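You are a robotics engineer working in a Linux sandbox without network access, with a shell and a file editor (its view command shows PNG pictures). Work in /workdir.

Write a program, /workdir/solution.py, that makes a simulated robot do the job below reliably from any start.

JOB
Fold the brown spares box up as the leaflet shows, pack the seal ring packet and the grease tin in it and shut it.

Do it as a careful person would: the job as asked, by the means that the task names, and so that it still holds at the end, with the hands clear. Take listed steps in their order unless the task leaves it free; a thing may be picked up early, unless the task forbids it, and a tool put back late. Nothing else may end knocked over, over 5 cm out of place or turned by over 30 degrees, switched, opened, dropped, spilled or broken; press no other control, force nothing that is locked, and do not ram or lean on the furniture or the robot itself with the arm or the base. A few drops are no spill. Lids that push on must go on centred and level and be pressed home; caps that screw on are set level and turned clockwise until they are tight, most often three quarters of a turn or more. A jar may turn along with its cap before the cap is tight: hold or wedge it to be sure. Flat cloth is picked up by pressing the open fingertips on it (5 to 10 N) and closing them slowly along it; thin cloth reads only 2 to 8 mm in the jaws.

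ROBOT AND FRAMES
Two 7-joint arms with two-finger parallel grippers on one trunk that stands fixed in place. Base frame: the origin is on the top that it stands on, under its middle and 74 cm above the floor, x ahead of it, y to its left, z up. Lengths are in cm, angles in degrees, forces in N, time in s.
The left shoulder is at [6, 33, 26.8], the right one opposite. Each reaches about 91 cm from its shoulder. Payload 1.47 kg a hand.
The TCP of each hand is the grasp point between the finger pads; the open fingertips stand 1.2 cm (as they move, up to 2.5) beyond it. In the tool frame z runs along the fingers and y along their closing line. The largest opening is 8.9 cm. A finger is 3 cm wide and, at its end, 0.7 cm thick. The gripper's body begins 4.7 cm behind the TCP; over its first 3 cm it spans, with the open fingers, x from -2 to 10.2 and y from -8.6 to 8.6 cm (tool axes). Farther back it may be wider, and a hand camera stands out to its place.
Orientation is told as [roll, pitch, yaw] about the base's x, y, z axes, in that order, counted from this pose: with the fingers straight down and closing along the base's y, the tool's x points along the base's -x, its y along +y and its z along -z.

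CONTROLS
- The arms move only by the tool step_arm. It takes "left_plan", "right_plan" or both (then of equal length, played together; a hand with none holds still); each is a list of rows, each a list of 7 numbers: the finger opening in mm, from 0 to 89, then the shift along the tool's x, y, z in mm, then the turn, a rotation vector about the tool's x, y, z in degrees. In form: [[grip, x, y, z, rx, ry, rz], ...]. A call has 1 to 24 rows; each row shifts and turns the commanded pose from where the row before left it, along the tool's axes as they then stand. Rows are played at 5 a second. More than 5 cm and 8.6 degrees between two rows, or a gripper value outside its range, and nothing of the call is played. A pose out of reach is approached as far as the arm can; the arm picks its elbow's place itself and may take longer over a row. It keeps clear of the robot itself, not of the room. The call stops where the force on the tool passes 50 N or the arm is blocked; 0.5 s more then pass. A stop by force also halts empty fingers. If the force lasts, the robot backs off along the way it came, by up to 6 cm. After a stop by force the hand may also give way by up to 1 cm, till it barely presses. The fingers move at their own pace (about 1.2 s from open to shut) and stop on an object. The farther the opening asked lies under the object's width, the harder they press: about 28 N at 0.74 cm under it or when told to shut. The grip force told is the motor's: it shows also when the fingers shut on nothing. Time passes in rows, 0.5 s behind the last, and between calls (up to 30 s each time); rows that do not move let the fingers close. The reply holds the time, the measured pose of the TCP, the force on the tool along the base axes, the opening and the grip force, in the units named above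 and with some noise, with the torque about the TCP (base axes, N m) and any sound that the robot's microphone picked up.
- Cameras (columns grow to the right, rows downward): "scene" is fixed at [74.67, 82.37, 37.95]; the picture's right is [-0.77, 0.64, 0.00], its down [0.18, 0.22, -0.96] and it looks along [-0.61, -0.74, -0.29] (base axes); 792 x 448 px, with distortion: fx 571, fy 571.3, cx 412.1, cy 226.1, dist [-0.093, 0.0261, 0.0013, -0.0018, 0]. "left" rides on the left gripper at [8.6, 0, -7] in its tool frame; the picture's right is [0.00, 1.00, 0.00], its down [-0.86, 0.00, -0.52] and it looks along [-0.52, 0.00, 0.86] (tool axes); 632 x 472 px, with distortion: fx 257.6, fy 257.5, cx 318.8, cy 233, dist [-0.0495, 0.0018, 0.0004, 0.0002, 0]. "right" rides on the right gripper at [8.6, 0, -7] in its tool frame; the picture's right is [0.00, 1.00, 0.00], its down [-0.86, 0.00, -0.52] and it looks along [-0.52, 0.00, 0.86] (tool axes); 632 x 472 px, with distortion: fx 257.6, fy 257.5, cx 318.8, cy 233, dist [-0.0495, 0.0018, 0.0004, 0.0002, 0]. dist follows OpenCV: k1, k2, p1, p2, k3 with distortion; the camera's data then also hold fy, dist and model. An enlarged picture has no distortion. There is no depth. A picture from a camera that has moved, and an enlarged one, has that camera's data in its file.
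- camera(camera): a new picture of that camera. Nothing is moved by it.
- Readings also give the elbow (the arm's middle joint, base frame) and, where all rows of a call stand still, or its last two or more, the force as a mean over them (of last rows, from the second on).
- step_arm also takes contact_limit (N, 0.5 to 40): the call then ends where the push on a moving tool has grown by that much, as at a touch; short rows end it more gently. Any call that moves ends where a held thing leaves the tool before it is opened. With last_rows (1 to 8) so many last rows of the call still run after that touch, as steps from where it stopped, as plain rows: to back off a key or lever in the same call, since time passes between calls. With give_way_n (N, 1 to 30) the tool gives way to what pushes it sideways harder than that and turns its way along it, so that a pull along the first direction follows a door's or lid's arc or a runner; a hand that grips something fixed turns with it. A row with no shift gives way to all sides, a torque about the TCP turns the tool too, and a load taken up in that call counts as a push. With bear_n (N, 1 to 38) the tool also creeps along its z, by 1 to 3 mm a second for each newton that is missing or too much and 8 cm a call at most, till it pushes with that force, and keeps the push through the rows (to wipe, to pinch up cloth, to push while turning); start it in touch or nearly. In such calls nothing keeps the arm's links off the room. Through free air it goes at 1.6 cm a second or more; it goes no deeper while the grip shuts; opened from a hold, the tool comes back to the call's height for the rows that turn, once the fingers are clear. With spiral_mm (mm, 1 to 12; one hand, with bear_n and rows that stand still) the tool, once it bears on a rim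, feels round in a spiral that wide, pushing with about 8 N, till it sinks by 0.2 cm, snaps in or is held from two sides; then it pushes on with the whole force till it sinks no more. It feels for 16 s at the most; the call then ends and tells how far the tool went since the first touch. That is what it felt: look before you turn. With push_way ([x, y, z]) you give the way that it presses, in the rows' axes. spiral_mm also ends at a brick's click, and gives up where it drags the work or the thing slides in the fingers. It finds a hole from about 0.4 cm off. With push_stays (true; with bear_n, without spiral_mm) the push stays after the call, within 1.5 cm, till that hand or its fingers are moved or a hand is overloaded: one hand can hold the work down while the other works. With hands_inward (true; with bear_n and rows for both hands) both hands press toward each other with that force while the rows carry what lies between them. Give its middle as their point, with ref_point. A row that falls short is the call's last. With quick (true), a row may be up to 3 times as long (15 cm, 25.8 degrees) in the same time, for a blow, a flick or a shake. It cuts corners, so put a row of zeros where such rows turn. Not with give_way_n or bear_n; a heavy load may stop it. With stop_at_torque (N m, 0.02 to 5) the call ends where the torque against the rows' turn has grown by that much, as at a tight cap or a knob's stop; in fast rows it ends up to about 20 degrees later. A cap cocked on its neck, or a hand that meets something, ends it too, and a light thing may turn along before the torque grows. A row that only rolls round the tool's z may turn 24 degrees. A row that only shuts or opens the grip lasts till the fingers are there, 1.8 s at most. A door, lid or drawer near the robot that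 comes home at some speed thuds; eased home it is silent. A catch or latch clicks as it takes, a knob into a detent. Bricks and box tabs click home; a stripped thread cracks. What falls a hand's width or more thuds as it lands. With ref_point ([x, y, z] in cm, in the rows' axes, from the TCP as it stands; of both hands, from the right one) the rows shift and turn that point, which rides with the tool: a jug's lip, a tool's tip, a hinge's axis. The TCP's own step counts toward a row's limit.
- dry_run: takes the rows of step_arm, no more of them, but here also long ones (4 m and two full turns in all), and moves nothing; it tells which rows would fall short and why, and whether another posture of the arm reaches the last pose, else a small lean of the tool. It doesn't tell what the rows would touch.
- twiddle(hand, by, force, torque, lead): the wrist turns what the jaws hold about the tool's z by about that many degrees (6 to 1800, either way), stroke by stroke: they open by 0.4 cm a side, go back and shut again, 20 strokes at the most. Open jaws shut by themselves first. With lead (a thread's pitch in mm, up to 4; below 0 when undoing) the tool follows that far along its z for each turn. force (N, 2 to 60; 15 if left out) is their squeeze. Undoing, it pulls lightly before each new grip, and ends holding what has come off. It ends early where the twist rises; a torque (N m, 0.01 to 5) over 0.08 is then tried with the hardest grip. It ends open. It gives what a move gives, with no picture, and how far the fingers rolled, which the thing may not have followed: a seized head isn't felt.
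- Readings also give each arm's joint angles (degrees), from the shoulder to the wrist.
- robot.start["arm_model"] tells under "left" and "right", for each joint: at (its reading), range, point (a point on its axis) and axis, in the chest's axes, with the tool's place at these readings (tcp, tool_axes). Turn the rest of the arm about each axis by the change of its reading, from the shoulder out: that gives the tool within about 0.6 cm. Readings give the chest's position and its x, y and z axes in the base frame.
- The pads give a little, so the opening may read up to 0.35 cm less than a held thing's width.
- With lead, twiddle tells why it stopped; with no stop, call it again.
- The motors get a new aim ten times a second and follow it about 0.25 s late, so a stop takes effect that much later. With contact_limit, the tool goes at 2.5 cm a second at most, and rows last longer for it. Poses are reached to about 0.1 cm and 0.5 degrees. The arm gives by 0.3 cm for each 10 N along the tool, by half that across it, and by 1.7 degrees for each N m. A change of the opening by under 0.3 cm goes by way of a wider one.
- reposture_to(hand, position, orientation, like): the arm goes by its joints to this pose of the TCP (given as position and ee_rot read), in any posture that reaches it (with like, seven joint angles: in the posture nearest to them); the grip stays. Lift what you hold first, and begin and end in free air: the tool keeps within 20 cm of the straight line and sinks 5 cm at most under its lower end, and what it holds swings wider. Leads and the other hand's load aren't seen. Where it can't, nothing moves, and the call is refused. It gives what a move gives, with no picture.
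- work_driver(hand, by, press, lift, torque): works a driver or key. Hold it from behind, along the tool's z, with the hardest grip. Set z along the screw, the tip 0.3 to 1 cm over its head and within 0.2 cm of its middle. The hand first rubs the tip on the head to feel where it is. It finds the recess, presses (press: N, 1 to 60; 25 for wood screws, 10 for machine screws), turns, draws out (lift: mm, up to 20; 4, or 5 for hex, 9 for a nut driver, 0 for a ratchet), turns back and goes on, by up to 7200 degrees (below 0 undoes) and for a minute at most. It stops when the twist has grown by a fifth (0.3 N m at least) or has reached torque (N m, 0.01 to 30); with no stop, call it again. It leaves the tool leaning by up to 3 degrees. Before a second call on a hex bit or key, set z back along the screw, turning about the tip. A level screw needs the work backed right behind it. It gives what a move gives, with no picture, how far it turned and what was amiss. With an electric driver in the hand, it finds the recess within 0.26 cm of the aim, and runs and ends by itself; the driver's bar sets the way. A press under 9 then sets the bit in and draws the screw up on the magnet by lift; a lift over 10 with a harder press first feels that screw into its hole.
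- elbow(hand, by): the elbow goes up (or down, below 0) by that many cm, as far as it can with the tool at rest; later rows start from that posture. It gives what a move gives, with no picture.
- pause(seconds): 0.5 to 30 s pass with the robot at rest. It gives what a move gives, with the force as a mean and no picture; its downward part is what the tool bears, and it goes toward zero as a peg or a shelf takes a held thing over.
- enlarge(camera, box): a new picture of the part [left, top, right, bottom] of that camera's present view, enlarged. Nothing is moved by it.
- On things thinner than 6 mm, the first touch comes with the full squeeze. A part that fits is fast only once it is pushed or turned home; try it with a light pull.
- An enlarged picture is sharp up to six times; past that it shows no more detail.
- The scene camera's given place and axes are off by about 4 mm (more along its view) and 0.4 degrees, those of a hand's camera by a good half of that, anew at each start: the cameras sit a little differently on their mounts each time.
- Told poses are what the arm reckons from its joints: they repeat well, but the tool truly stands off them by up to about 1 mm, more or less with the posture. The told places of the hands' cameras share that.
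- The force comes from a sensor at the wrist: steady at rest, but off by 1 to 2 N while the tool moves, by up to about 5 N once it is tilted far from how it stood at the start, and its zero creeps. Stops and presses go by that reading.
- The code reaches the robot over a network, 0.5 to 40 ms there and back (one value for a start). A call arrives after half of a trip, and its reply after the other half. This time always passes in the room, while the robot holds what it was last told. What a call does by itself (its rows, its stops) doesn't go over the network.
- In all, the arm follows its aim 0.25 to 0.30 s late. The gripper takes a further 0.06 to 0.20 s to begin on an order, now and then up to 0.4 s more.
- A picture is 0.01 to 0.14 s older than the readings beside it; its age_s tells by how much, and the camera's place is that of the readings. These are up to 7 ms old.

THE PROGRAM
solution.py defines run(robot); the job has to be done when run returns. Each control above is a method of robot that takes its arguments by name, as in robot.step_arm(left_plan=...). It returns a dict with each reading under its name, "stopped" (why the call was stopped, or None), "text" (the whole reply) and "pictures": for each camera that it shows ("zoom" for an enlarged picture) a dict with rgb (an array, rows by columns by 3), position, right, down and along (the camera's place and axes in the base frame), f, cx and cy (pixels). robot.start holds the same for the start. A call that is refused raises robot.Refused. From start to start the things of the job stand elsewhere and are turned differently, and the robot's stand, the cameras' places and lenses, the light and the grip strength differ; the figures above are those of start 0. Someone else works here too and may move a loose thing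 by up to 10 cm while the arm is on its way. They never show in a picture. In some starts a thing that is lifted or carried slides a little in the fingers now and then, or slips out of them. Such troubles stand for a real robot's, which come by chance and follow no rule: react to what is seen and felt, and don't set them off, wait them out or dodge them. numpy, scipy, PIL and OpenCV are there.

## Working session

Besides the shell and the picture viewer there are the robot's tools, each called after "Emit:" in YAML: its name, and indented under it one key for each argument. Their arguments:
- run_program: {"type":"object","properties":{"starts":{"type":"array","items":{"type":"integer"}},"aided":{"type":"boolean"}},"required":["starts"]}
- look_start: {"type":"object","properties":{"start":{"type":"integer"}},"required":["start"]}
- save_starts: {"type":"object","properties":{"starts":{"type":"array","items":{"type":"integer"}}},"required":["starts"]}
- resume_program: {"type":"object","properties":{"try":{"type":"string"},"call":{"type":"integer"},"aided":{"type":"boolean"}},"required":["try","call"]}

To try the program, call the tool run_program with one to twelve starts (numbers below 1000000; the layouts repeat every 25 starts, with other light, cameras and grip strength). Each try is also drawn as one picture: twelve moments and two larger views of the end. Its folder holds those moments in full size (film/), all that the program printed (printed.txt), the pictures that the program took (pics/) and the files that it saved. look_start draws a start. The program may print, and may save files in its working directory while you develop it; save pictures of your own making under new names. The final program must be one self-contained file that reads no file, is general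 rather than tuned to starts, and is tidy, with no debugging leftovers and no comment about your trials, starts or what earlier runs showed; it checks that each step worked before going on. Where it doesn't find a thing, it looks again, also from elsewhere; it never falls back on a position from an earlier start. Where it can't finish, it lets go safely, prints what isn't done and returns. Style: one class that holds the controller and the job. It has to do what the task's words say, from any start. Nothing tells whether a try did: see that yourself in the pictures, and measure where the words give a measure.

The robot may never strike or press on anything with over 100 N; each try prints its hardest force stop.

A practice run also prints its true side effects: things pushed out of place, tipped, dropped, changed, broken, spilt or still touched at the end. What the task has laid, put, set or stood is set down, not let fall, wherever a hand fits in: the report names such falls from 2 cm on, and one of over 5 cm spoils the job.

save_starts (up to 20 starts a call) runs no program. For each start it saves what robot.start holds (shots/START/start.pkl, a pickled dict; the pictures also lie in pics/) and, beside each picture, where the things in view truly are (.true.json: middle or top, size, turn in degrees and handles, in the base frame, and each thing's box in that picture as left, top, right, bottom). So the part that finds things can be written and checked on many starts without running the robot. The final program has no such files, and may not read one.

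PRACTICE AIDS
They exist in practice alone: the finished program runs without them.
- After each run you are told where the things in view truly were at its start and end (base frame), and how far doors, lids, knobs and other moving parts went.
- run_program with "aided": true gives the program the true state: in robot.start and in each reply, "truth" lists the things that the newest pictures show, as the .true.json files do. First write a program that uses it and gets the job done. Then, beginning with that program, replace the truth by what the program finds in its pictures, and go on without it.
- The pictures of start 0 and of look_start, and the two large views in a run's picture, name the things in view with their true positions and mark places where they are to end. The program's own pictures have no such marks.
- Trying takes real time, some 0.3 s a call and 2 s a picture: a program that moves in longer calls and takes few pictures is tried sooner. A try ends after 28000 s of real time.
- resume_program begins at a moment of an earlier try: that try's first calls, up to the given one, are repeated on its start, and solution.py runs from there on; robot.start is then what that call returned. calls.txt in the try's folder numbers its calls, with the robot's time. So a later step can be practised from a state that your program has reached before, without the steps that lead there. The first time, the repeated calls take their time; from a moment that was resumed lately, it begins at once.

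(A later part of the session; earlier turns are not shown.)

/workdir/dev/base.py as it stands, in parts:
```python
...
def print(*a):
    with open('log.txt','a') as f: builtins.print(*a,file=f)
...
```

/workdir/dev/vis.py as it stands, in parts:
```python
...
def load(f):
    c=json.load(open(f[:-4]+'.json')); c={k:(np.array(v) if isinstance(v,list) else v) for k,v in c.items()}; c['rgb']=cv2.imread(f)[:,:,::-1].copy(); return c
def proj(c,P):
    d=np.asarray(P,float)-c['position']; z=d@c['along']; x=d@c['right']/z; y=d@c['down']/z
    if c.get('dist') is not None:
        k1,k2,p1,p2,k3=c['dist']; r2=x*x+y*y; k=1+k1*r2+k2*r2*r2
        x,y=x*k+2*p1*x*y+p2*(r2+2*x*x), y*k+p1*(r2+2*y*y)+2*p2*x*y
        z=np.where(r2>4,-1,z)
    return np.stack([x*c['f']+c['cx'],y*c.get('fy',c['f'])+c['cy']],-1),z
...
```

Emit:
run_program:
  starts: [0,6,7,15,18,24]
  aided: true

```text
start 0: the program ran to its end; ended at 13 s after 10 calls; force stops 0; side effects: none; picture: runs/048_start0/film.png
truly, at the start (base frame, cm): brown spares box middle [18.3, 13.9, 0.2], turned 12.0 degrees; seal ring packet middle [23.2, -24.3, 0.9], turned -33.0 degrees; brown spares box inside top [18.3, 14.1, 0.3], turned 12.0 degrees; grease tin middle [13.3, -19.0, 0.9], turned -20.0 degrees; brown spares box right side middle [29.9, 16.4, 0.2], turned to 0.0 degrees (shut 90.0, open 0.0); brown spares box right front ear middle [32.4, 4.4, 0.2], turned to -0.0 degrees (shut 90.0, open 0.0); brown spares box right back ear middle [27.3, 28.4, 0.2], turned to 0.0 degrees (shut 90.0, open 0.0); brown spares box front wall middle [20.9, 1.8, 0.2], turned to -0.0 degrees (shut 90.0, open 0.0); brown spares box wall top middle [21.5, -1.1, 0.2], turned to -0.0 degrees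 (shut 90.0, open 0.0); brown spares box inner wall middle [22.2, -3.9, 0.2], turned to -0.0 degrees (shut 90.0, open 0.0); brown spares box back wall middle [15.7, 25.9, 0.2], turned to -0.0 degrees (shut 90.0, open 0.0); brown spares box right lid wing middle [23.7, 40.1, 0.2], turned to 0.0 degrees (shut 90.0, open 0.0); brown spares box left side middle [6.8, 11.4, 0.2], turned to 0.0 degrees (shut 90.0, open 0.0)
truly, at the end (base frame, cm): brown spares box middle [18.3, 13.9, 0.2], turned 12.0 degrees; seal ring packet middle [23.2, -24.3, 0.9], turned -33.0 degrees; brown spares box inside top [18.3, 14.1, 0.3], turned 12.0 degrees; grease tin middle [13.3, -19.0, 0.9], turned -20.0 degrees; brown spares box right side middle [29.9, 16.4, 0.2], turned to 0.0 degrees (shut 90.0, open 0.0); brown spares box right back ear middle [27.3, 28.4, 0.2], turned to 0.0 degrees (shut 90.0, open 0.0); brown spares box back wall middle [15.7, 25.9, 0.2], turned to -0.0 degrees (shut 90.0, open 0.0); brown spares box inner wall middle [22.2, -3.9, 0.2], turned to -0.0 degrees (shut 90.0, open 0.0); brown spares box right front ear middle [32.4, 4.4, 0.2], turned to -0.0 degrees (shut 90.0, open 0.0); brown spares box front wall middle [20.9, 1.8, 0.2], turned to -0.0 degrees (shut 90.0, open 0.0); brown spares box wall top middle [21.5, -1.1, 0.2], turned to -0.0 degrees (shut 90.0, open 0.0); brown spares box left side middle [6.8, 11.4, 0.2], turned to 0.0 degrees (shut 90.0, open 0.0); brown spares box right lid wing middle [23.7, 40.1, 0.2], turned to 0.0 degrees (shut 90.0, open 0.0); brown spares box left back ear middle [4.2, 23.4, 0.2], turned to 0.0 degrees (shut 90.0, open 0.0); brown spares box lid middle [13.2, 37.5, 0.2], turned to 0.0 degrees (shut 90.0, open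 0.0); brown spares box left front ear middle [9.4, -0.6, 0.2], turned to -0.0 degrees (shut 90.0, open 0.0)
truly, parts that move: brown spares box right side turns from 90 (shut) to 0 (open) degrees: 0 at the start, 0 to 0 on the way, 0 at the end; brown spares box right front ear turns from 90 (shut) to 0 (open) degrees: -0 at the start, -0 to -0 on the way, -0 at the end; brown spares box right back ear turns from 90 (shut) to 0 (open) degrees: 0 at the start, 0 to 0 on the way, 0 at the end; brown spares box front wall turns from 90 (shut) to 0 (open) degrees: -0 at the start, -0 to -0 on the way, -0 at the end; brown spares box wall top turns from 90 (shut) to 0 (open) degrees: -0 at the start, -0 to -0 on the way, -0 at the end; brown spares box inner wall turns from 90 (shut) to 0 (open) degrees: -0 at the start, -0 to -0 on the way, -0 at the end; brown spares box back wall turns from 90 (shut) to 0 (open) degrees: -0 at the start, -0 to -0 on the way, -0 at the end; brown spares box right lid wing turns from 90 (shut) to 0 (open) degrees: 0 at the start, 0 to 0 on the way, 0 at the end

start 6: the program ran to its end; ended at 18 s after 10 calls; force stops 0; side effects: none; picture: runs/048_start6/film.png
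truly, at the start (base frame, cm): brown spares box middle [23.1, 5.9, 0.2], turned 38.0 degrees; seal ring packet middle [24.7, -33.9, 0.9], turned -33.0 degrees; brown spares box inside top [23.0, 6.1, 0.3], turned 38.0 degrees; grease tin middle [16.7, -20.0, 0.9], turned -178.0 degrees; brown spares box right front ear middle [39.9, 3.5, 0.2], turned to -0.0 degrees (shut 90.0, open 0.0); brown spares box wall top middle [32.5, -6.2, 0.2], turned to -0.0 degrees (shut 90.0, open 0.0); brown spares box inner wall middle [34.3, -8.5, 0.2], turned to -0.0 degrees (shut 90.0, open 0.0); brown spares box right side middle [32.5, 13.2, 0.2], turned to 0.0 degrees (shut 90.0, open 0.0); brown spares box front wall middle [30.6, -3.8, 0.2], turned to -0.0 degrees (shut 90.0, open 0.0); brown spares box left front ear middle [21.3, -11.0, 0.2], turned to -0.0 degrees (shut 90.0, open 0.0); brown spares box right back ear middle [25.0, 22.9, 0.2], turned to 0.0 degrees (shut 90.0, open 0.0); brown spares box left side middle [13.8, -1.3, 0.2], turned to 0.0 degrees (shut 90.0, open 0.0); brown spares box back wall middle [15.6, 15.7, 0.2], turned to -0.0 degrees (shut 90.0, open 0.0)
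truly, at the end (base frame, cm): brown spares box middle [23.1, 5.9, 0.2], turned 38.0 degrees; seal ring packet middle [24.7, -33.9, 0.9], turned -33.0 degrees; brown spares box inside top [23.0, 6.1, 0.3], turned 38.0 degrees; grease tin middle [16.7, -20.0, 0.9], turned -178.0 degrees; brown spares box right back ear middle [25.0, 22.9, 0.2], turned to 0.0 degrees (shut 90.0, open 0.0); brown spares box back wall middle [15.6, 15.7, 0.2], turned to -0.0 degrees (shut 90.0, open 0.0); brown spares box left front ear middle [21.3, -11.0, 0.2], turned to -0.0 degrees (shut 90.0, open 0.0); brown spares box right side middle [32.5, 13.2, 0.2], turned to 0.0 degrees (shut 90.0, open 0.0); brown spares box right lid wing middle [16.7, 31.9, 0.2], turned to 0.0 degrees (shut 90.0, open 0.0); brown spares box inner wall middle [34.3, -8.5, 0.2], turned to -0.0 degrees (shut 90.0, open 0.0); brown spares box wall top middle [32.5, -6.2, 0.2], turned to -0.0 degrees (shut 90.0, open 0.0); brown spares box lid middle [8.4, 25.0, 0.2], turned to 0.0 degrees (shut 90.0, open 0.0); brown spares box front wall middle [30.6, -3.8, 0.2], turned to -0.0 degrees (shut 90.0, open 0.0); brown spares box left back ear middle [6.3, 8.4, 0.2], turned to 0.0 degrees (shut 90.0, open 0.0); brown spares box left side middle [13.8, -1.3, 0.2], turned to 0.0 degrees (shut 90.0, open 0.0); brown spares box right front ear middle [39.9, 3.5, 0.2], turned to -0.0 degrees (shut 90.0, open 0.0)
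truly, parts that move: brown spares box right front ear turns from 90 (shut) to 0 (open) degrees: -0 at the start, -0 to -0 on the way, -0 at the end; brown spares box wall top turns from 90 (shut) to 0 (open) degrees: -0 at the start, -0 to -0 on the way, -0 at the end; brown spares box inner wall turns from 90 (shut) to 0 (open) degrees: -0 at the start, -0 to -0 on the way, -0 at the end; brown spares box right side turns from 90 (shut) to 0 (open) degrees: 0 at the start, 0 to 0 on the way, 0 at the end; brown spares box front wall turns from 90 (shut) to 0 (open) degrees: -0 at the start, -0 to -0 on the way, -0 at the end; brown spares box left front ear turns from 90 (shut) to 0 (open) degrees: -0 at the start, -0 to -0 on the way, -0 at the end; brown spares box right back ear turns from 90 (shut) to 0 (open) degrees: 0 at the start, 0 to 0 on the way, 0 at the end; brown spares box left side turns from 90 (shut) to 0 (open) degrees: 0 at the start, 0 to 0 on the way, 0 at the end

start 7: the program ran to its end; ended at 13 s after 10 calls; force stops 0; side effects: none; picture: runs/048_start7/film.png
truly, at the start (base frame, cm): brown spares box middle [13.4, 16.4, 0.2], turned 2.0 degrees; seal ring packet middle [13.9, -13.6, 0.9], turned 168.0 degrees; brown spares box inside top [13.4, 16.5, 0.3], turned 2.0 degrees; grease tin middle [14.7, -22.1, 0.9], turned -174.0 degrees; brown spares box right side middle [25.2, 16.7, 0.2], turned to 0.0 degrees (shut 90.0, open 0.0); brown spares box right front ear middle [25.6, 4.5, 0.2], turned to -0.0 degrees (shut 90.0, open 0.0); brown spares box right back ear middle [24.8, 29.0, 0.2], turned to 0.0 degrees (shut 90.0, open 0.0); brown spares box front wall middle [13.8, 4.0, 0.2], turned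 to -0.0 degrees (shut 90.0, open 0.0); brown spares box wall top middle [13.9, 1.0, 0.2], turned to -0.0 degrees (shut 90.0, open 0.0); brown spares box inner wall middle [14.0, -1.9, 0.2], turned to -0.0 degrees (shut 90.0, open 0.0); brown spares box back wall middle [13.0, 28.7, 0.2], turned to -0.0 degrees (shut 90.0, open 0.0); brown spares box right lid wing middle [23.4, 41.2, 0.2], turned to 0.0 degrees (shut 90.0, open 0.0)
truly, at the end (base frame, cm): brown spares box middle [13.4, 16.4, 0.2], turned 2.0 degrees; seal ring packet middle [13.9, -13.6, 0.9], turned 168.0 degrees; brown spares box inside top [13.4, 16.5, 0.3], turned 2.0 degrees; grease tin middle [14.7, -22.1, 0.9], turned -174.0 degrees; brown spares box right side middle [25.2, 16.7, 0.2], turned to 0.0 degrees (shut 90.0, open 0.0); brown spares box right back ear middle [24.8, 29.0, 0.2], turned to 0.0 degrees (shut 90.0, open 0.0); brown spares box back wall middle [13.0, 28.7, 0.2], turned to -0.0 degrees (shut 90.0, open 0.0); brown spares box right front ear middle [25.6, 4.5, 0.2], turned to -0.0 degrees (shut 90.0, open 0.0); brown spares box front wall middle [13.8, 4.0, 0.2], turned to -0.0 degrees (shut 90.0, open 0.0); brown spares box inner wall middle [14.0, -1.9, 0.2], turned to -0.0 degrees (shut 90.0, open 0.0); brown spares box right lid wing middle [23.4, 41.2, 0.2], turned to 0.0 degrees (shut 90.0, open 0.0); brown spares box wall top middle [13.9, 1.0, 0.2], turned to -0.0 degrees (shut 90.0, open 0.0); brown spares box left side middle [1.6, 16.0, 0.2], turned to 0.0 degrees (shut 90.0, open 0.0); brown spares box lid middle [12.6, 40.5, 0.2], turned to 0.0 degrees (shut 90.0, open 0.0); brown spares box left back ear middle [1.2, 28.2, 0.2], turned to 0.0 degrees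 (shut 90.0, open 0.0)
truly, parts that move: brown spares box right side turns from 90 (shut) to 0 (open) degrees: 0 at the start, 0 to 0 on the way, 0 at the end; brown spares box right front ear turns from 90 (shut) to 0 (open) degrees: -0 at the start, -0 to -0 on the way, -0 at the end; brown spares box right back ear turns from 90 (shut) to 0 (open) degrees: 0 at the start, 0 to 0 on the way, 0 at the end; brown spares box front wall turns from 90 (shut) to 0 (open) degrees: -0 at the start, -0 to -0 on the way, -0 at the end; brown spares box wall top turns from 90 (shut) to 0 (open) degrees: -0 at the start, -0 to -0 on the way, -0 at the end; brown spares box inner wall turns from 90 (shut) to 0 (open) degrees: -0 at the start, -0 to -0 on the way, -0 at the end; brown spares box back wall turns from 90 (shut) to 0 (open) degrees: -0 at the start, -0 to -0 on the way, -0 at the end; brown spares box right lid wing turns from 90 (shut) to 0 (open) degrees: 0 at the start, 0 to 0 on the way, 0 at the end

start 15: the program ran to its end; ended at 21 s after 11 calls; force stops 0; side effects: none; picture: runs/048_start15/film.png
truly, at the start (base frame, cm): brown spares box middle [11.2, -15.7, 0.2], turned 2.0 degrees; seal ring packet middle [18.9, -43.7, 0.9], turned 54.0 degrees; brown spares box inside top [11.2, -15.5, 0.3], turned 2.0 degrees; grease tin middle [7.6, -53.0, 0.9], turned 102.0 degrees; brown spares box right back ear middle [22.5, -3.0, 0.2], turned to 0.0 degrees (shut 90.0, open 0.0); brown spares box right lid wing middle [21.0, 9.2, 0.2], turned to 0.0 degrees (shut 90.0, open 0.0); brown spares box right side middle [23.0, -15.2, 0.2], turned to 0.0 degrees (shut 90.0, open 0.0); brown spares box right front ear middle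 [23.5, -27.5, 0.2], turned to -0.0 degrees (shut 90.0, open 0.0); brown spares box back wall middle [10.7, -3.4, 0.2], turned to -0.0 degrees (shut 90.0, open 0.0); marker pen middle [-25.0, -64.0, 0.9], turned 110.0 degrees; brown spares box lid middle [10.2, 8.4, 0.2], turned to 0.0 degrees (shut 90.0, open 0.0)
truly, at the end (base frame, cm): brown spares box middle [11.2, -15.7, 0.2], turned 2.0 degrees; seal ring packet middle [18.9, -43.7, 0.9], turned 54.0 degrees; brown spares box inside top [11.2, -15.5, 0.3], turned 2.0 degrees; grease tin middle [7.6, -53.0, 0.9], turned 102.0 degrees; brown spares box right side middle [23.0, -15.2, 0.2], turned to 0.0 degrees (shut 90.0, open 0.0); brown spares box right front ear middle [23.5, -27.5, 0.2], turned to -0.0 degrees (shut 90.0, open 0.0); brown spares box right lid wing middle [21.0, 9.2, 0.2], turned to 0.0 degrees (shut 90.0, open 0.0); brown spares box lid flap middle [9.8, 19.8, 0.2], turned to 0.0 degrees (shut 90.0, open 0.0); brown spares box front wall middle [11.7, -28.0, 0.2], turned to -0.0 degrees (shut 90.0, open 0.0); brown spares box wall top middle [11.8, -31.0, 0.2], turned to -0.0 degrees (shut 90.0, open 0.0); brown spares box right back ear middle [22.5, -3.0, 0.2], turned to 0.0 degrees (shut 90.0, open 0.0); brown spares box lid middle [10.2, 8.4, 0.2], turned to 0.0 degrees (shut 90.0, open 0.0); brown spares box inner wall middle [11.9, -33.9, 0.2], turned to -0.0 degrees (shut 90.0, open 0.0); brown spares box back wall middle [10.7, -3.4, 0.2], turned to -0.0 degrees (shut 90.0, open 0.0); brown spares box left side middle [-0.6, -16.2, 0.2], turned to 0.0 degrees (shut 90.0, open 0.0); brown spares box left front ear middle [-0.1, -28.4, 0.2], turned to -0.0 degrees (shut 90.0, open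 0.0)
truly, parts that move: brown spares box right back ear turns from 90 (shut) to 0 (open) degrees: 0 at the start, 0 to 0 on the way, 0 at the end; brown spares box right lid wing turns from 90 (shut) to 0 (open) degrees: 0 at the start, 0 to 0 on the way, 0 at the end; brown spares box right side turns from 90 (shut) to 0 (open) degrees: 0 at the start, 0 to 0 on the way, 0 at the end; brown spares box right front ear turns from 90 (shut) to 0 (open) degrees: -0 at the start, -0 to -0 on the way, -0 at the end; brown spares box back wall turns from 90 (shut) to 0 (open) degrees: -0 at the start, -0 to -0 on the way, -0 at the end; brown spares box lid turns from 90 (shut) to 0 (open) degrees: 0 at the start, 0 to 0 on the way, 0 at the end; brown spares box lid flap turns from 90 (shut) to 0 (open) degrees: 0 at the start, 0 to 0 on the way, 0 at the end; brown spares box front wall turns from 90 (shut) to 0 (open) degrees: -0 at the start, -0 to -0 on the way, -0 at the end

start 18: the program ran to its end; ended at 13 s after 10 calls; force stops 0; side effects: none; picture: runs/048_start18/film.png
truly, at the start (base frame, cm): brown spares box middle [15.2, -12.4, 0.2], turned -177.0 degrees; seal ring packet middle [2.4, 15.1, 0.9], turned -104.0 degrees; brown spares box inside top [15.2, -12.5, 0.3], turned -177.0 degrees; grease tin middle [14.4, 15.6, 0.9], turned -158.0 degrees; leaflet middle [44.1, -8.8, 13.3], turned -102.0 degrees; brown spares box left back ear middle [27.6, -24.0, 0.2], turned to 0.0 degrees (shut 90.0, open 0.0); brown spares box left side middle [27.0, -11.8, 0.2], turned to 0.0 degrees (shut 90.0, open 0.0); brown spares box left lid wing middle [27.2, -36.3, 0.2], turned to 0.0 degrees (shut 90.0, open 0.0); brown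 spares box left front ear middle [26.4, 0.4, 0.2], turned to -0.0 degrees (shut 90.0, open 0.0); brown spares box back wall middle [15.8, -24.7, 0.2], turned to -0.0 degrees (shut 90.0, open 0.0); brown spares box lid middle [16.4, -36.5, 0.2], turned to 0.0 degrees (shut 90.0, open 0.0); brown spares box inner wall middle [14.3, 5.9, 0.2], turned to -0.0 degrees (shut 90.0, open 0.0); brown spares box wall top middle [14.4, 2.9, 0.2], turned to -0.0 degrees (shut 90.0, open 0.0); brown spares box front wall middle [14.6, -0.1, 0.2], turned to -0.0 degrees (shut 90.0, open 0.0); marker pen middle [45.0, 34.0, 0.9], turned -70.0 degrees
truly, at the end (base frame, cm): brown spares box middle [15.2, -12.4, 0.2], turned -177.0 degrees; seal ring packet middle [2.4, 15.1, 0.9], turned -104.0 degrees; brown spares box inside top [15.2, -12.5, 0.3], turned -177.0 degrees; grease tin middle [14.4, 15.6, 0.9], turned -158.0 degrees; leaflet middle [44.1, -8.8, 13.3], turned -102.0 degrees; brown spares box left back ear middle [27.6, -24.0, 0.2], turned to 0.0 degrees (shut 90.0, open 0.0); brown spares box left side middle [27.0, -11.8, 0.2], turned to 0.0 degrees (shut 90.0, open 0.0); brown spares box back wall middle [15.8, -24.7, 0.2], turned to -0.0 degrees (shut 90.0, open 0.0); brown spares box left lid wing middle [27.2, -36.3, 0.2], turned to 0.0 degrees (shut 90.0, open 0.0); brown spares box inner wall middle [14.3, 5.9, 0.2], turned to -0.0 degrees (shut 90.0, open 0.0); brown spares box lid middle [16.4, -36.5, 0.2], turned to 0.0 degrees (shut 90.0, open 0.0); brown spares box wall top middle [14.4, 2.9, 0.2], turned to -0.0 degrees (shut 90.0, open 0.0); brown spares box left front ear middle [26.4, 0.4, 0.2], turned to -0.0 degrees (shut 90.0, open 0.0); brown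 spares box right back ear middle [4.0, -25.2, 0.2], turned to 0.0 degrees (shut 90.0, open 0.0); brown spares box right side middle [3.4, -13.0, 0.2], turned to 0.0 degrees (shut 90.0, open 0.0); brown spares box front wall middle [14.6, -0.1, 0.2], turned to -0.0 degrees (shut 90.0, open 0.0)
truly, parts that move: brown spares box left back ear turns from 90 (shut) to 0 (open) degrees: 0 at the start, 0 to 0 on the way, 0 at the end; brown spares box left side turns from 90 (shut) to 0 (open) degrees: 0 at the start, 0 to 0 on the way, 0 at the end; brown spares box left lid wing turns from 90 (shut) to 0 (open) degrees: 0 at the start, 0 to 0 on the way, 0 at the end; brown spares box left front ear turns from 90 (shut) to 0 (open) degrees: -0 at the start, -0 to -0 on the way, -0 at the end; brown spares box back wall turns from 90 (shut) to 0 (open) degrees: -0 at the start, -0 to -0 on the way, -0 at the end; brown spares box lid turns from 90 (shut) to 0 (open) degrees: 0 at the start, 0 to 0 on the way, 0 at the end; brown spares box inner wall turns from 90 (shut) to 0 (open) degrees: -0 at the start, -0 to -0 on the way, -0 at the end; brown spares box wall top turns from 90 (shut) to 0 (open) degrees: -0 at the start, -0 to -0 on the way, -0 at the end

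start 24: the program ran to its end; ended at 18 s after 11 calls; force stops 0; side effects: none; picture: runs/048_start24/film.png
truly, at the start (base frame, cm): brown spares box middle [7.6, 16.8, 0.2], turned -180.0 degrees; seal ring packet middle [-0.6, 46.9, 0.9], turned -115.0 degrees; grease tin middle [22.7, 45.8, 0.9], turned -28.0 degrees; leaflet middle [36.7, 5.4, 13.3], turned -90.0 degrees; brown spares box left back ear middle [19.4, 4.5, 0.2], turned to 0.0 degrees (shut 90.0, open 0.0); brown spares box left side middle [19.4, 16.8, 0.2], turned to 0.0 degrees (shut 90.0, open 0.0); brown spares box left lid wing middle [18.4, -7.7, 0.2], turned to 0.0 degrees (shut 90.0, open 0.0); brown spares box left front ear middle [19.4, 29.0, 0.2], turned to -0.0 degrees (shut 90.0, open 0.0)
truly, at the end (base frame, cm): brown spares box middle [7.6, 16.8, 0.2], turned -180.0 degrees; seal ring packet middle [-0.6, 46.9, 0.9], turned -115.0 degrees; brown spares box inside top [7.6, 16.6, 0.3], turned -180.0 degrees; grease tin middle [22.7, 45.8, 0.9], turned -28.0 degrees; leaflet middle [36.7, 5.4, 13.3], turned -90.0 degrees; brown spares box left side middle [19.4, 16.8, 0.2], turned to 0.0 degrees (shut 90.0, open 0.0); brown spares box left front ear middle [19.4, 29.0, 0.2], turned to -0.0 degrees (shut 90.0, open 0.0); brown spares box left lid wing middle [18.4, -7.7, 0.2], turned to 0.0 degrees (shut 90.0, open 0.0); ring binder middle [42.0, -49.0, 15.9], turned -90.0 degrees; brown spares box left back ear middle [19.4, 4.5, 0.2], turned to 0.0 degrees (shut 90.0, open 0.0); brown spares box lid flap middle [7.6, -18.7, 0.2], turned to 0.0 degrees (shut 90.0, open 0.0); brown spares box front wall middle [7.6, 29.1, 0.2], turned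 to -0.0 degrees (shut 90.0, open 0.0); brown spares box wall top middle [7.6, 32.1, 0.2], turned to -0.0 degrees (shut 90.0, open 0.0); brown spares box lid middle [7.6, -7.4, 0.2], turned to 0.0 degrees (shut 90.0, open 0.0); brown spares box inner wall middle [7.6, 35.0, 0.2], turned to -0.0 degrees (shut 90.0, open 0.0); brown spares box back wall middle [7.6, 4.4, 0.2], turned to -0.0 degrees (shut 90.0, open 0.0)
truly, parts that move: brown spares box left back ear turns from 90 (shut) to 0 (open) degrees: 0 at the start, 0 to 0 on the way, 0 at the end; brown spares box left side turns from 90 (shut) to 0 (open) degrees: 0 at the start, 0 to 0 on the way, 0 at the end; brown spares box left lid wing turns from 90 (shut) to 0 (open) degrees: 0 at the start, 0 to 0 on the way, 0 at the end; brown spares box left front ear turns from 90 (shut) to 0 (open) degrees: -0 at the start, -0 to -0 on the way, -0 at the end; brown spares box lid flap turns from 90 (shut) to 0 (open) degrees: 0 at the start, 0 to 0 on the way, 0 at the end; brown spares box lid turns from 90 (shut) to 0 (open) degrees: 0 at the start, 0 to 0 on the way, 0 at the end; brown spares box front wall turns from 90 (shut) to 0 (open) degrees: -0 at the start, -0 to -0 on the way, -0 at the end; brown spares box wall top turns from 90 (shut) to 0 (open) degrees: -0 at the start, -0 to -0 on the way, -0 at the end
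```

```bash
cd /workdir; ls -ld --time-style=full-iso runs/* | tail -6; ls runs/048*/pics
```

```text
drwxr-xr-x 4 agent agent 4096 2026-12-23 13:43:58.677376384 +0000 runs/048_start0
drwxr-xr-x 4 agent agent 4096 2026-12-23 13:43:45.777375767 +0000 runs/048_start15
drwxr-xr-x 4 agent agent 4096 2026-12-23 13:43:57.549376330 +0000 runs/048_start18
drwxr-xr-x 4 agent agent 4096 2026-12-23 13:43:48.537375899 +0000 runs/048_start24
drwxr-xr-x 4 agent agent 4096 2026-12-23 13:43:46.385375796 +0000 runs/048_start6
drwxr-xr-x 4 agent agent 4096 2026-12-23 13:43:42.577375614 +0000 runs/048_start7
runs/048_start0/pics:
000_left.json
000_left.png
000_right.json
000_right.png
000_scene.json
000_scene.png
004_left.json
004_left.png
005_right.json
005_right.png
010_left.json
010_left.png
011_right.json
011_right.png

runs/048_start15/pics:
000_left.json
000_left.png
000_right.json
000_right.png
000_scene.json
000_scene.png
007_left.json
007_left.png
008_right.json
008_right.png
013_left.json
013_left.png
014_right.json
014_right.png

runs/048_start18/pics:
000_left.json
000_left.png
000_right.json
000_right.png
000_scene.json
000_scene.png
004_left.json
004_left.png
005_right.json
005_right.png
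010_left.json
010_left.png
011_right.json
011_right.png

runs/048_start24/pics:
000_left.json
000_left.png
000_right.json
000_right.png
000_scene.json
000_scene.png
006_left.json
006_left.png
007_right.json
007_right.png
012_left.json
012_left.png
013_right.json
013_right.png

runs/048_start6/pics:
000_left.json
000_left.png
000_right.json
000_right.png
000_scene.json
000_scene.png
005_left.json
005_left.png
006_right.json
006_right.png
011_left.json
011_left.png
012_right.json
012_right.png

runs/048_start7/pics:
000_left.json
000_left.png
000_right.json
000_right.png
000_scene.json
000_scene.png
004_left.json
004_left.png
005_right.json
005_right.png
010_left.json
010_left.png
011_right.json
011_right.png
```

```bash
cd /workdir && python3 dev/vis.py 4 480 $(for s in 0 7 15 18 24; do ls runs/048_start$s/pics/*.png | tail -4; done)
```

```text
(no output)
```

View /tmp/a.png

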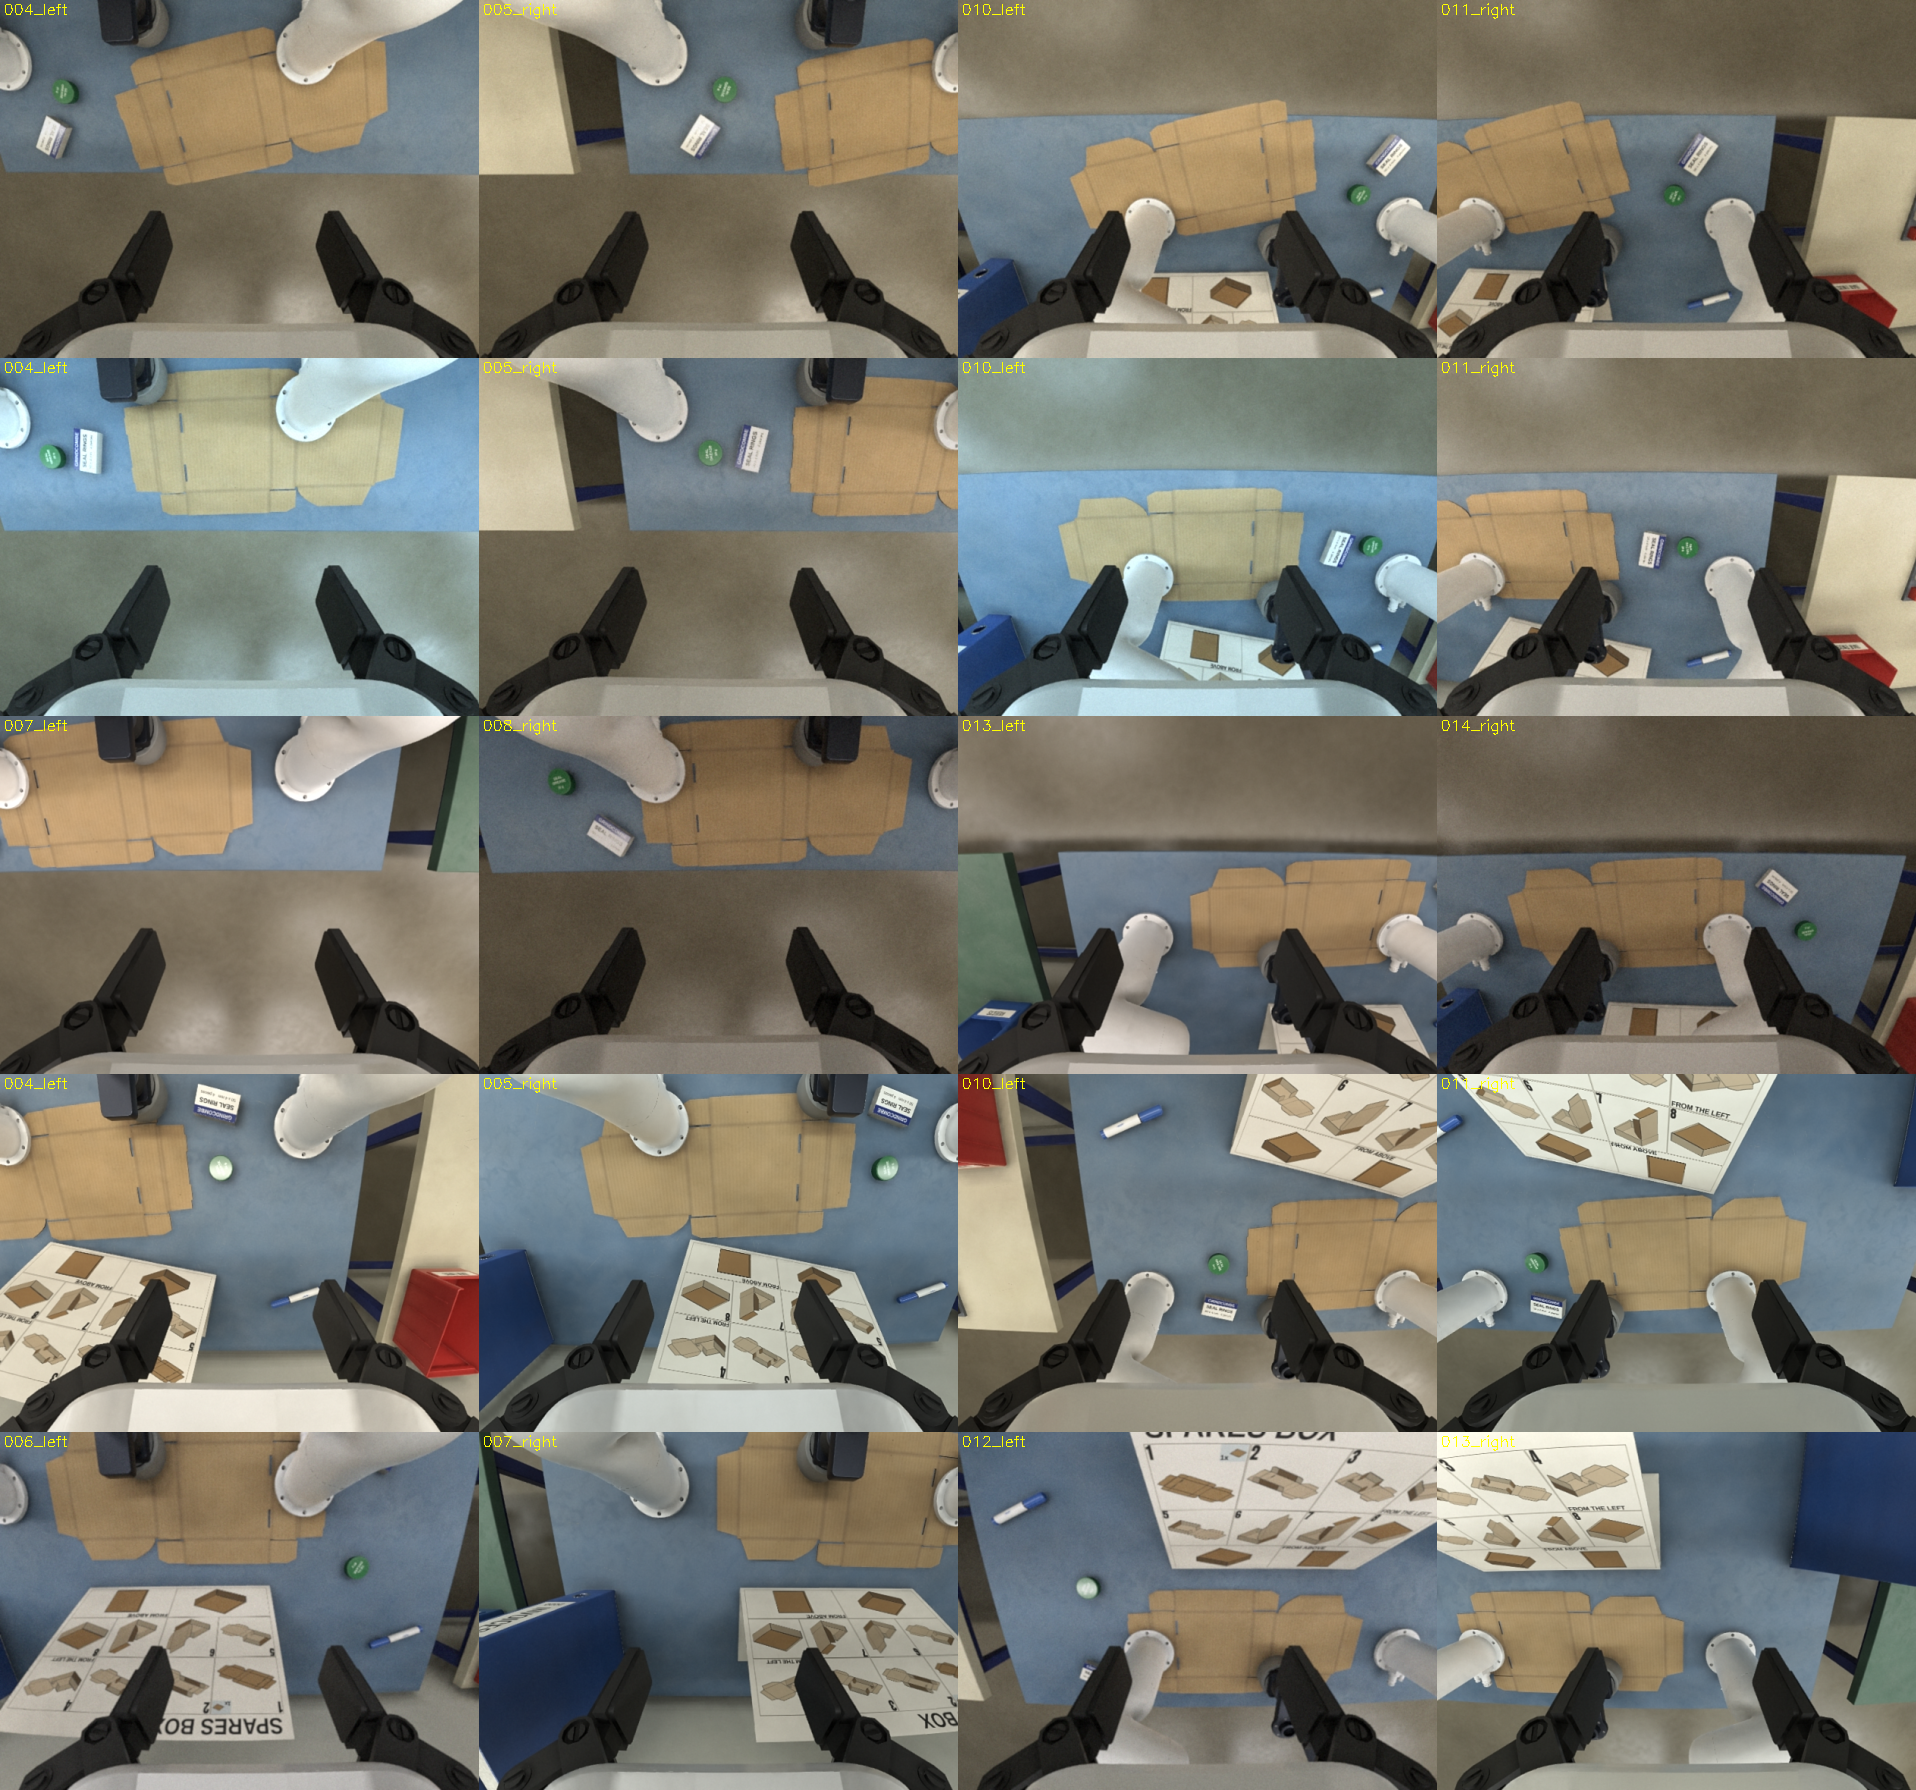

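```bash
cd /workdir && cat > /tmp/c.py <<'E'
import pickle,glob,numpy as np,cv2,sys
sys.path.insert(0,'dev'); from vis import *
np.set_printoptions(precision=2,suppress=True,linewidth=170)
def ch(p): l=np.log(p+4.); return np.stack([l[...,0]-l[...,2],l[...,1]-(l[...,0]+l[...,2])/2,l.mean(-1)],-1)
for d in sorted(glob.glob('runs/048*')):
    V=pickle.load(open(d+'/views.pkl','rb'))
    T={x['name']:x for v in V for x in (v['truth'].get('things') if isinstance(v['truth'],dict) else v['truth'])}
    for v in V:
        (h,c),=v['pictures'].items(); im=cv2.blur(c['rgb'],(5,5)).astype(float)
        if d.endswith('start0') and v is V[0]: print({k:x for k,x in c.items() if k!='rgb'}, v.keys())
        c={k:np.array(x) if isinstance(x,list) else x for k,x in c.items()}
        w=np.median(im[458:,250:380].reshape(-1,3),0); C=ch(im)-ch(w)
        uv,z=proj(c,np.array(T['brown spares box']['centre'])+(5,0,0)); card=C[int(uv[1]),int(uv[0])] if 0<uv[0]<632 and uv[1]>0 else None
        m=(C[...,0]<-.25)&(C[...,0]>-.8)&(im[...,2]>60)
        print(d[9:],h[0],w,'card',card,'table',np.median(C[m],0),np.percentile(C[m][:,0],[5,95]))
E
python3 /tmp/c.py
```

```text
{'position': array([19.48, 19.91, 45.01]), 'right': array([-0.01,  1.  ,  0.  ]), 'down': array([0.96, 0.01, 0.28]), 'along': array([ 0.28,  0.  , -0.96]), 'f': 257.6, 'cx': 318.8, 'cy': 233.0, 'fy': 257.5, 'dist': array([-0.05,  0.  ,  0.  ,  0.  ,  0.  ]), 'model': 'radial', 'age_s': 0.116} dict_keys(['stopped', 'text', 'taken', 'truth', 'pictures', 'q'])
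start0 l [164. 159. 145.] card [ 0.41  0.06 -0.16] table [-0.33 -0.   -0.32] [-0.37 -0.28]
start0 r [171. 165. 148.] card [ 0.42  0.05 -0.19] table [-0.32 -0.01 -0.38] [-0.36 -0.27]
start0 l [205. 199. 184.] card [ 0.43  0.07 -0.31] table [-0.32  0.01 -0.47] [-0.39 -0.27]
start0 r [185. 176. 160.] card [ 0.42  0.07 -0.32] table [-0.34  0.01 -0.62] [-0.38 -0.27]
start15 l [174. 168. 157.] card [ 0.41  0.04 -0.06] table [-0.3  -0.01 -0.15] [-0.35 -0.28]
start15 r [136. 128. 117.] card [ 0.41  0.05 -0.15] table [-0.33 -0.   -0.26] [-0.38 -0.28]
start15 l [195. 187. 178.] card [ 0.43  0.06 -0.34] table [-0.33  0.   -0.63] [-0.38 -0.28]
start15 r [156. 147. 137.] card [ 0.42  0.06 -0.32] table [-0.33  0.   -0.45] [-0.38 -0.27]
start18 l [235. 229. 216.] card [ 0.45  0.07 -0.46] table [-0.29  0.01 -0.59] [-0.35 -0.26]
start18 r [204. 209. 204.] card [ 0.45  0.07 -0.45] table [-0.31  0.01 -0.56] [-0.39 -0.26]
start18 l [152. 147. 130.] card [ 0.38  0.04 -0.11] table [-0.35 -0.02 -0.19] [-0.42 -0.3 ]
start18 r [145. 148. 135.] card [ 0.37  0.04 -0.07] table [-0.36 -0.02 -0.17] [-0.45 -0.31]
start24 l [192. 189. 187.] card [ 0.44  0.06 -0.49] table [-0.31  0.01 -0.53] [-0.38 -0.27]
start24 r [180. 181. 175.] card [ 0.46  0.06 -0.53] table [-0.32  0.   -0.61] [-0.72 -0.27]
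start24 l [138. 136. 128.] card [ 0.38  0.05 -0.08] table [-0.35 -0.02 -0.21] [-0.41 -0.3 ]
start24 r [165. 166. 151.] card [ 0.37  0.03 -0.19] table [-0.36 -0.02 -0.37] [-0.44 -0.31]
start6 l [154. 145. 132.] card [ 0.43  0.05 -0.13] table [-0.33 -0.01 -0.17] [-0.37 -0.28]
start6 r [161. 153. 139.] card [ 0.42  0.04 -0.09] table [-0.32 -0.02 -0.15] [-0.36 -0.28]
start6 l [195. 185. 173.] card [ 0.45  0.07 -0.32] table [-0.3   0.   -0.41] [-0.37 -0.26]
start6 r [214. 204. 192.] card [ 0.45  0.06 -0.29] table [-0.29 -0.   -0.42] [-0.35 -0.26]
start7 l [179. 206. 211.] card [ 0.37  0.04 -0.08] table [-0.31  0.   -0.25] [-0.37 -0.27]
start7 r [164. 160. 147.] card [ 0.39  0.04 -0.07] table [-0.31 -0.01 -0.3 ] [-0.36 -0.26]
start7 l [192. 224. 234.] card [ 0.42  0.05 -0.28] table [-0.3   0.   -0.42] [-0.38 -0.25]
start7 r [200. 196. 183.] card [ 0.42  0.05 -0.28] table [-0.32  0.   -0.55] [-0.38 -0.26]
```

```bash
cd /workdir && cat > /tmp/c.py <<'E'
import pickle,glob,numpy as np,cv2,sys
def ch(p): l=np.log(p+4.); return np.stack([l[...,0]-l[...,2],l[...,1]-(l[...,0]+l[...,2])/2,l.mean(-1)],-1)
rows=[]
for f in ['runs/048_start0/pics/005_right.png','runs/048_start18/pics/004_left.png','runs/039_start10/in.png']:
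    a=cv2.imread(f); im=cv2.GaussianBlur(a[:,:,::-1].astype('f'),(0,0),.8); w=np.median(im[458:,250:380].reshape(-1,3),0); C=ch(im)-ch(w)
    rows.append(np.hstack([a,cv2.applyColorMap(np.clip((C[...,0]+.6)/1.3*255,0,255).astype('u1'),cv2.COLORMAP_JET),cv2.applyColorMap(np.clip((C[...,1]+.2)/.6*255,0,255).astype('u1'),cv2.COLORMAP_JET)]))
    print(np.percentile(C[250:270,100:500,0],[1,50,99]))
cv2.imwrite('/tmp/a.png',cv2.resize(np.vstack(rows),None,fx=.8,fy=.8,interpolation=cv2.INTER_AREA))
E
python3 /tmp/c.py
```

```text
[0.09400628 0.17934227 0.22306208]
[-0.63002847 -0.2834785   0.61291983]
[-0.4565872   0.41597748  0.62399802]
```

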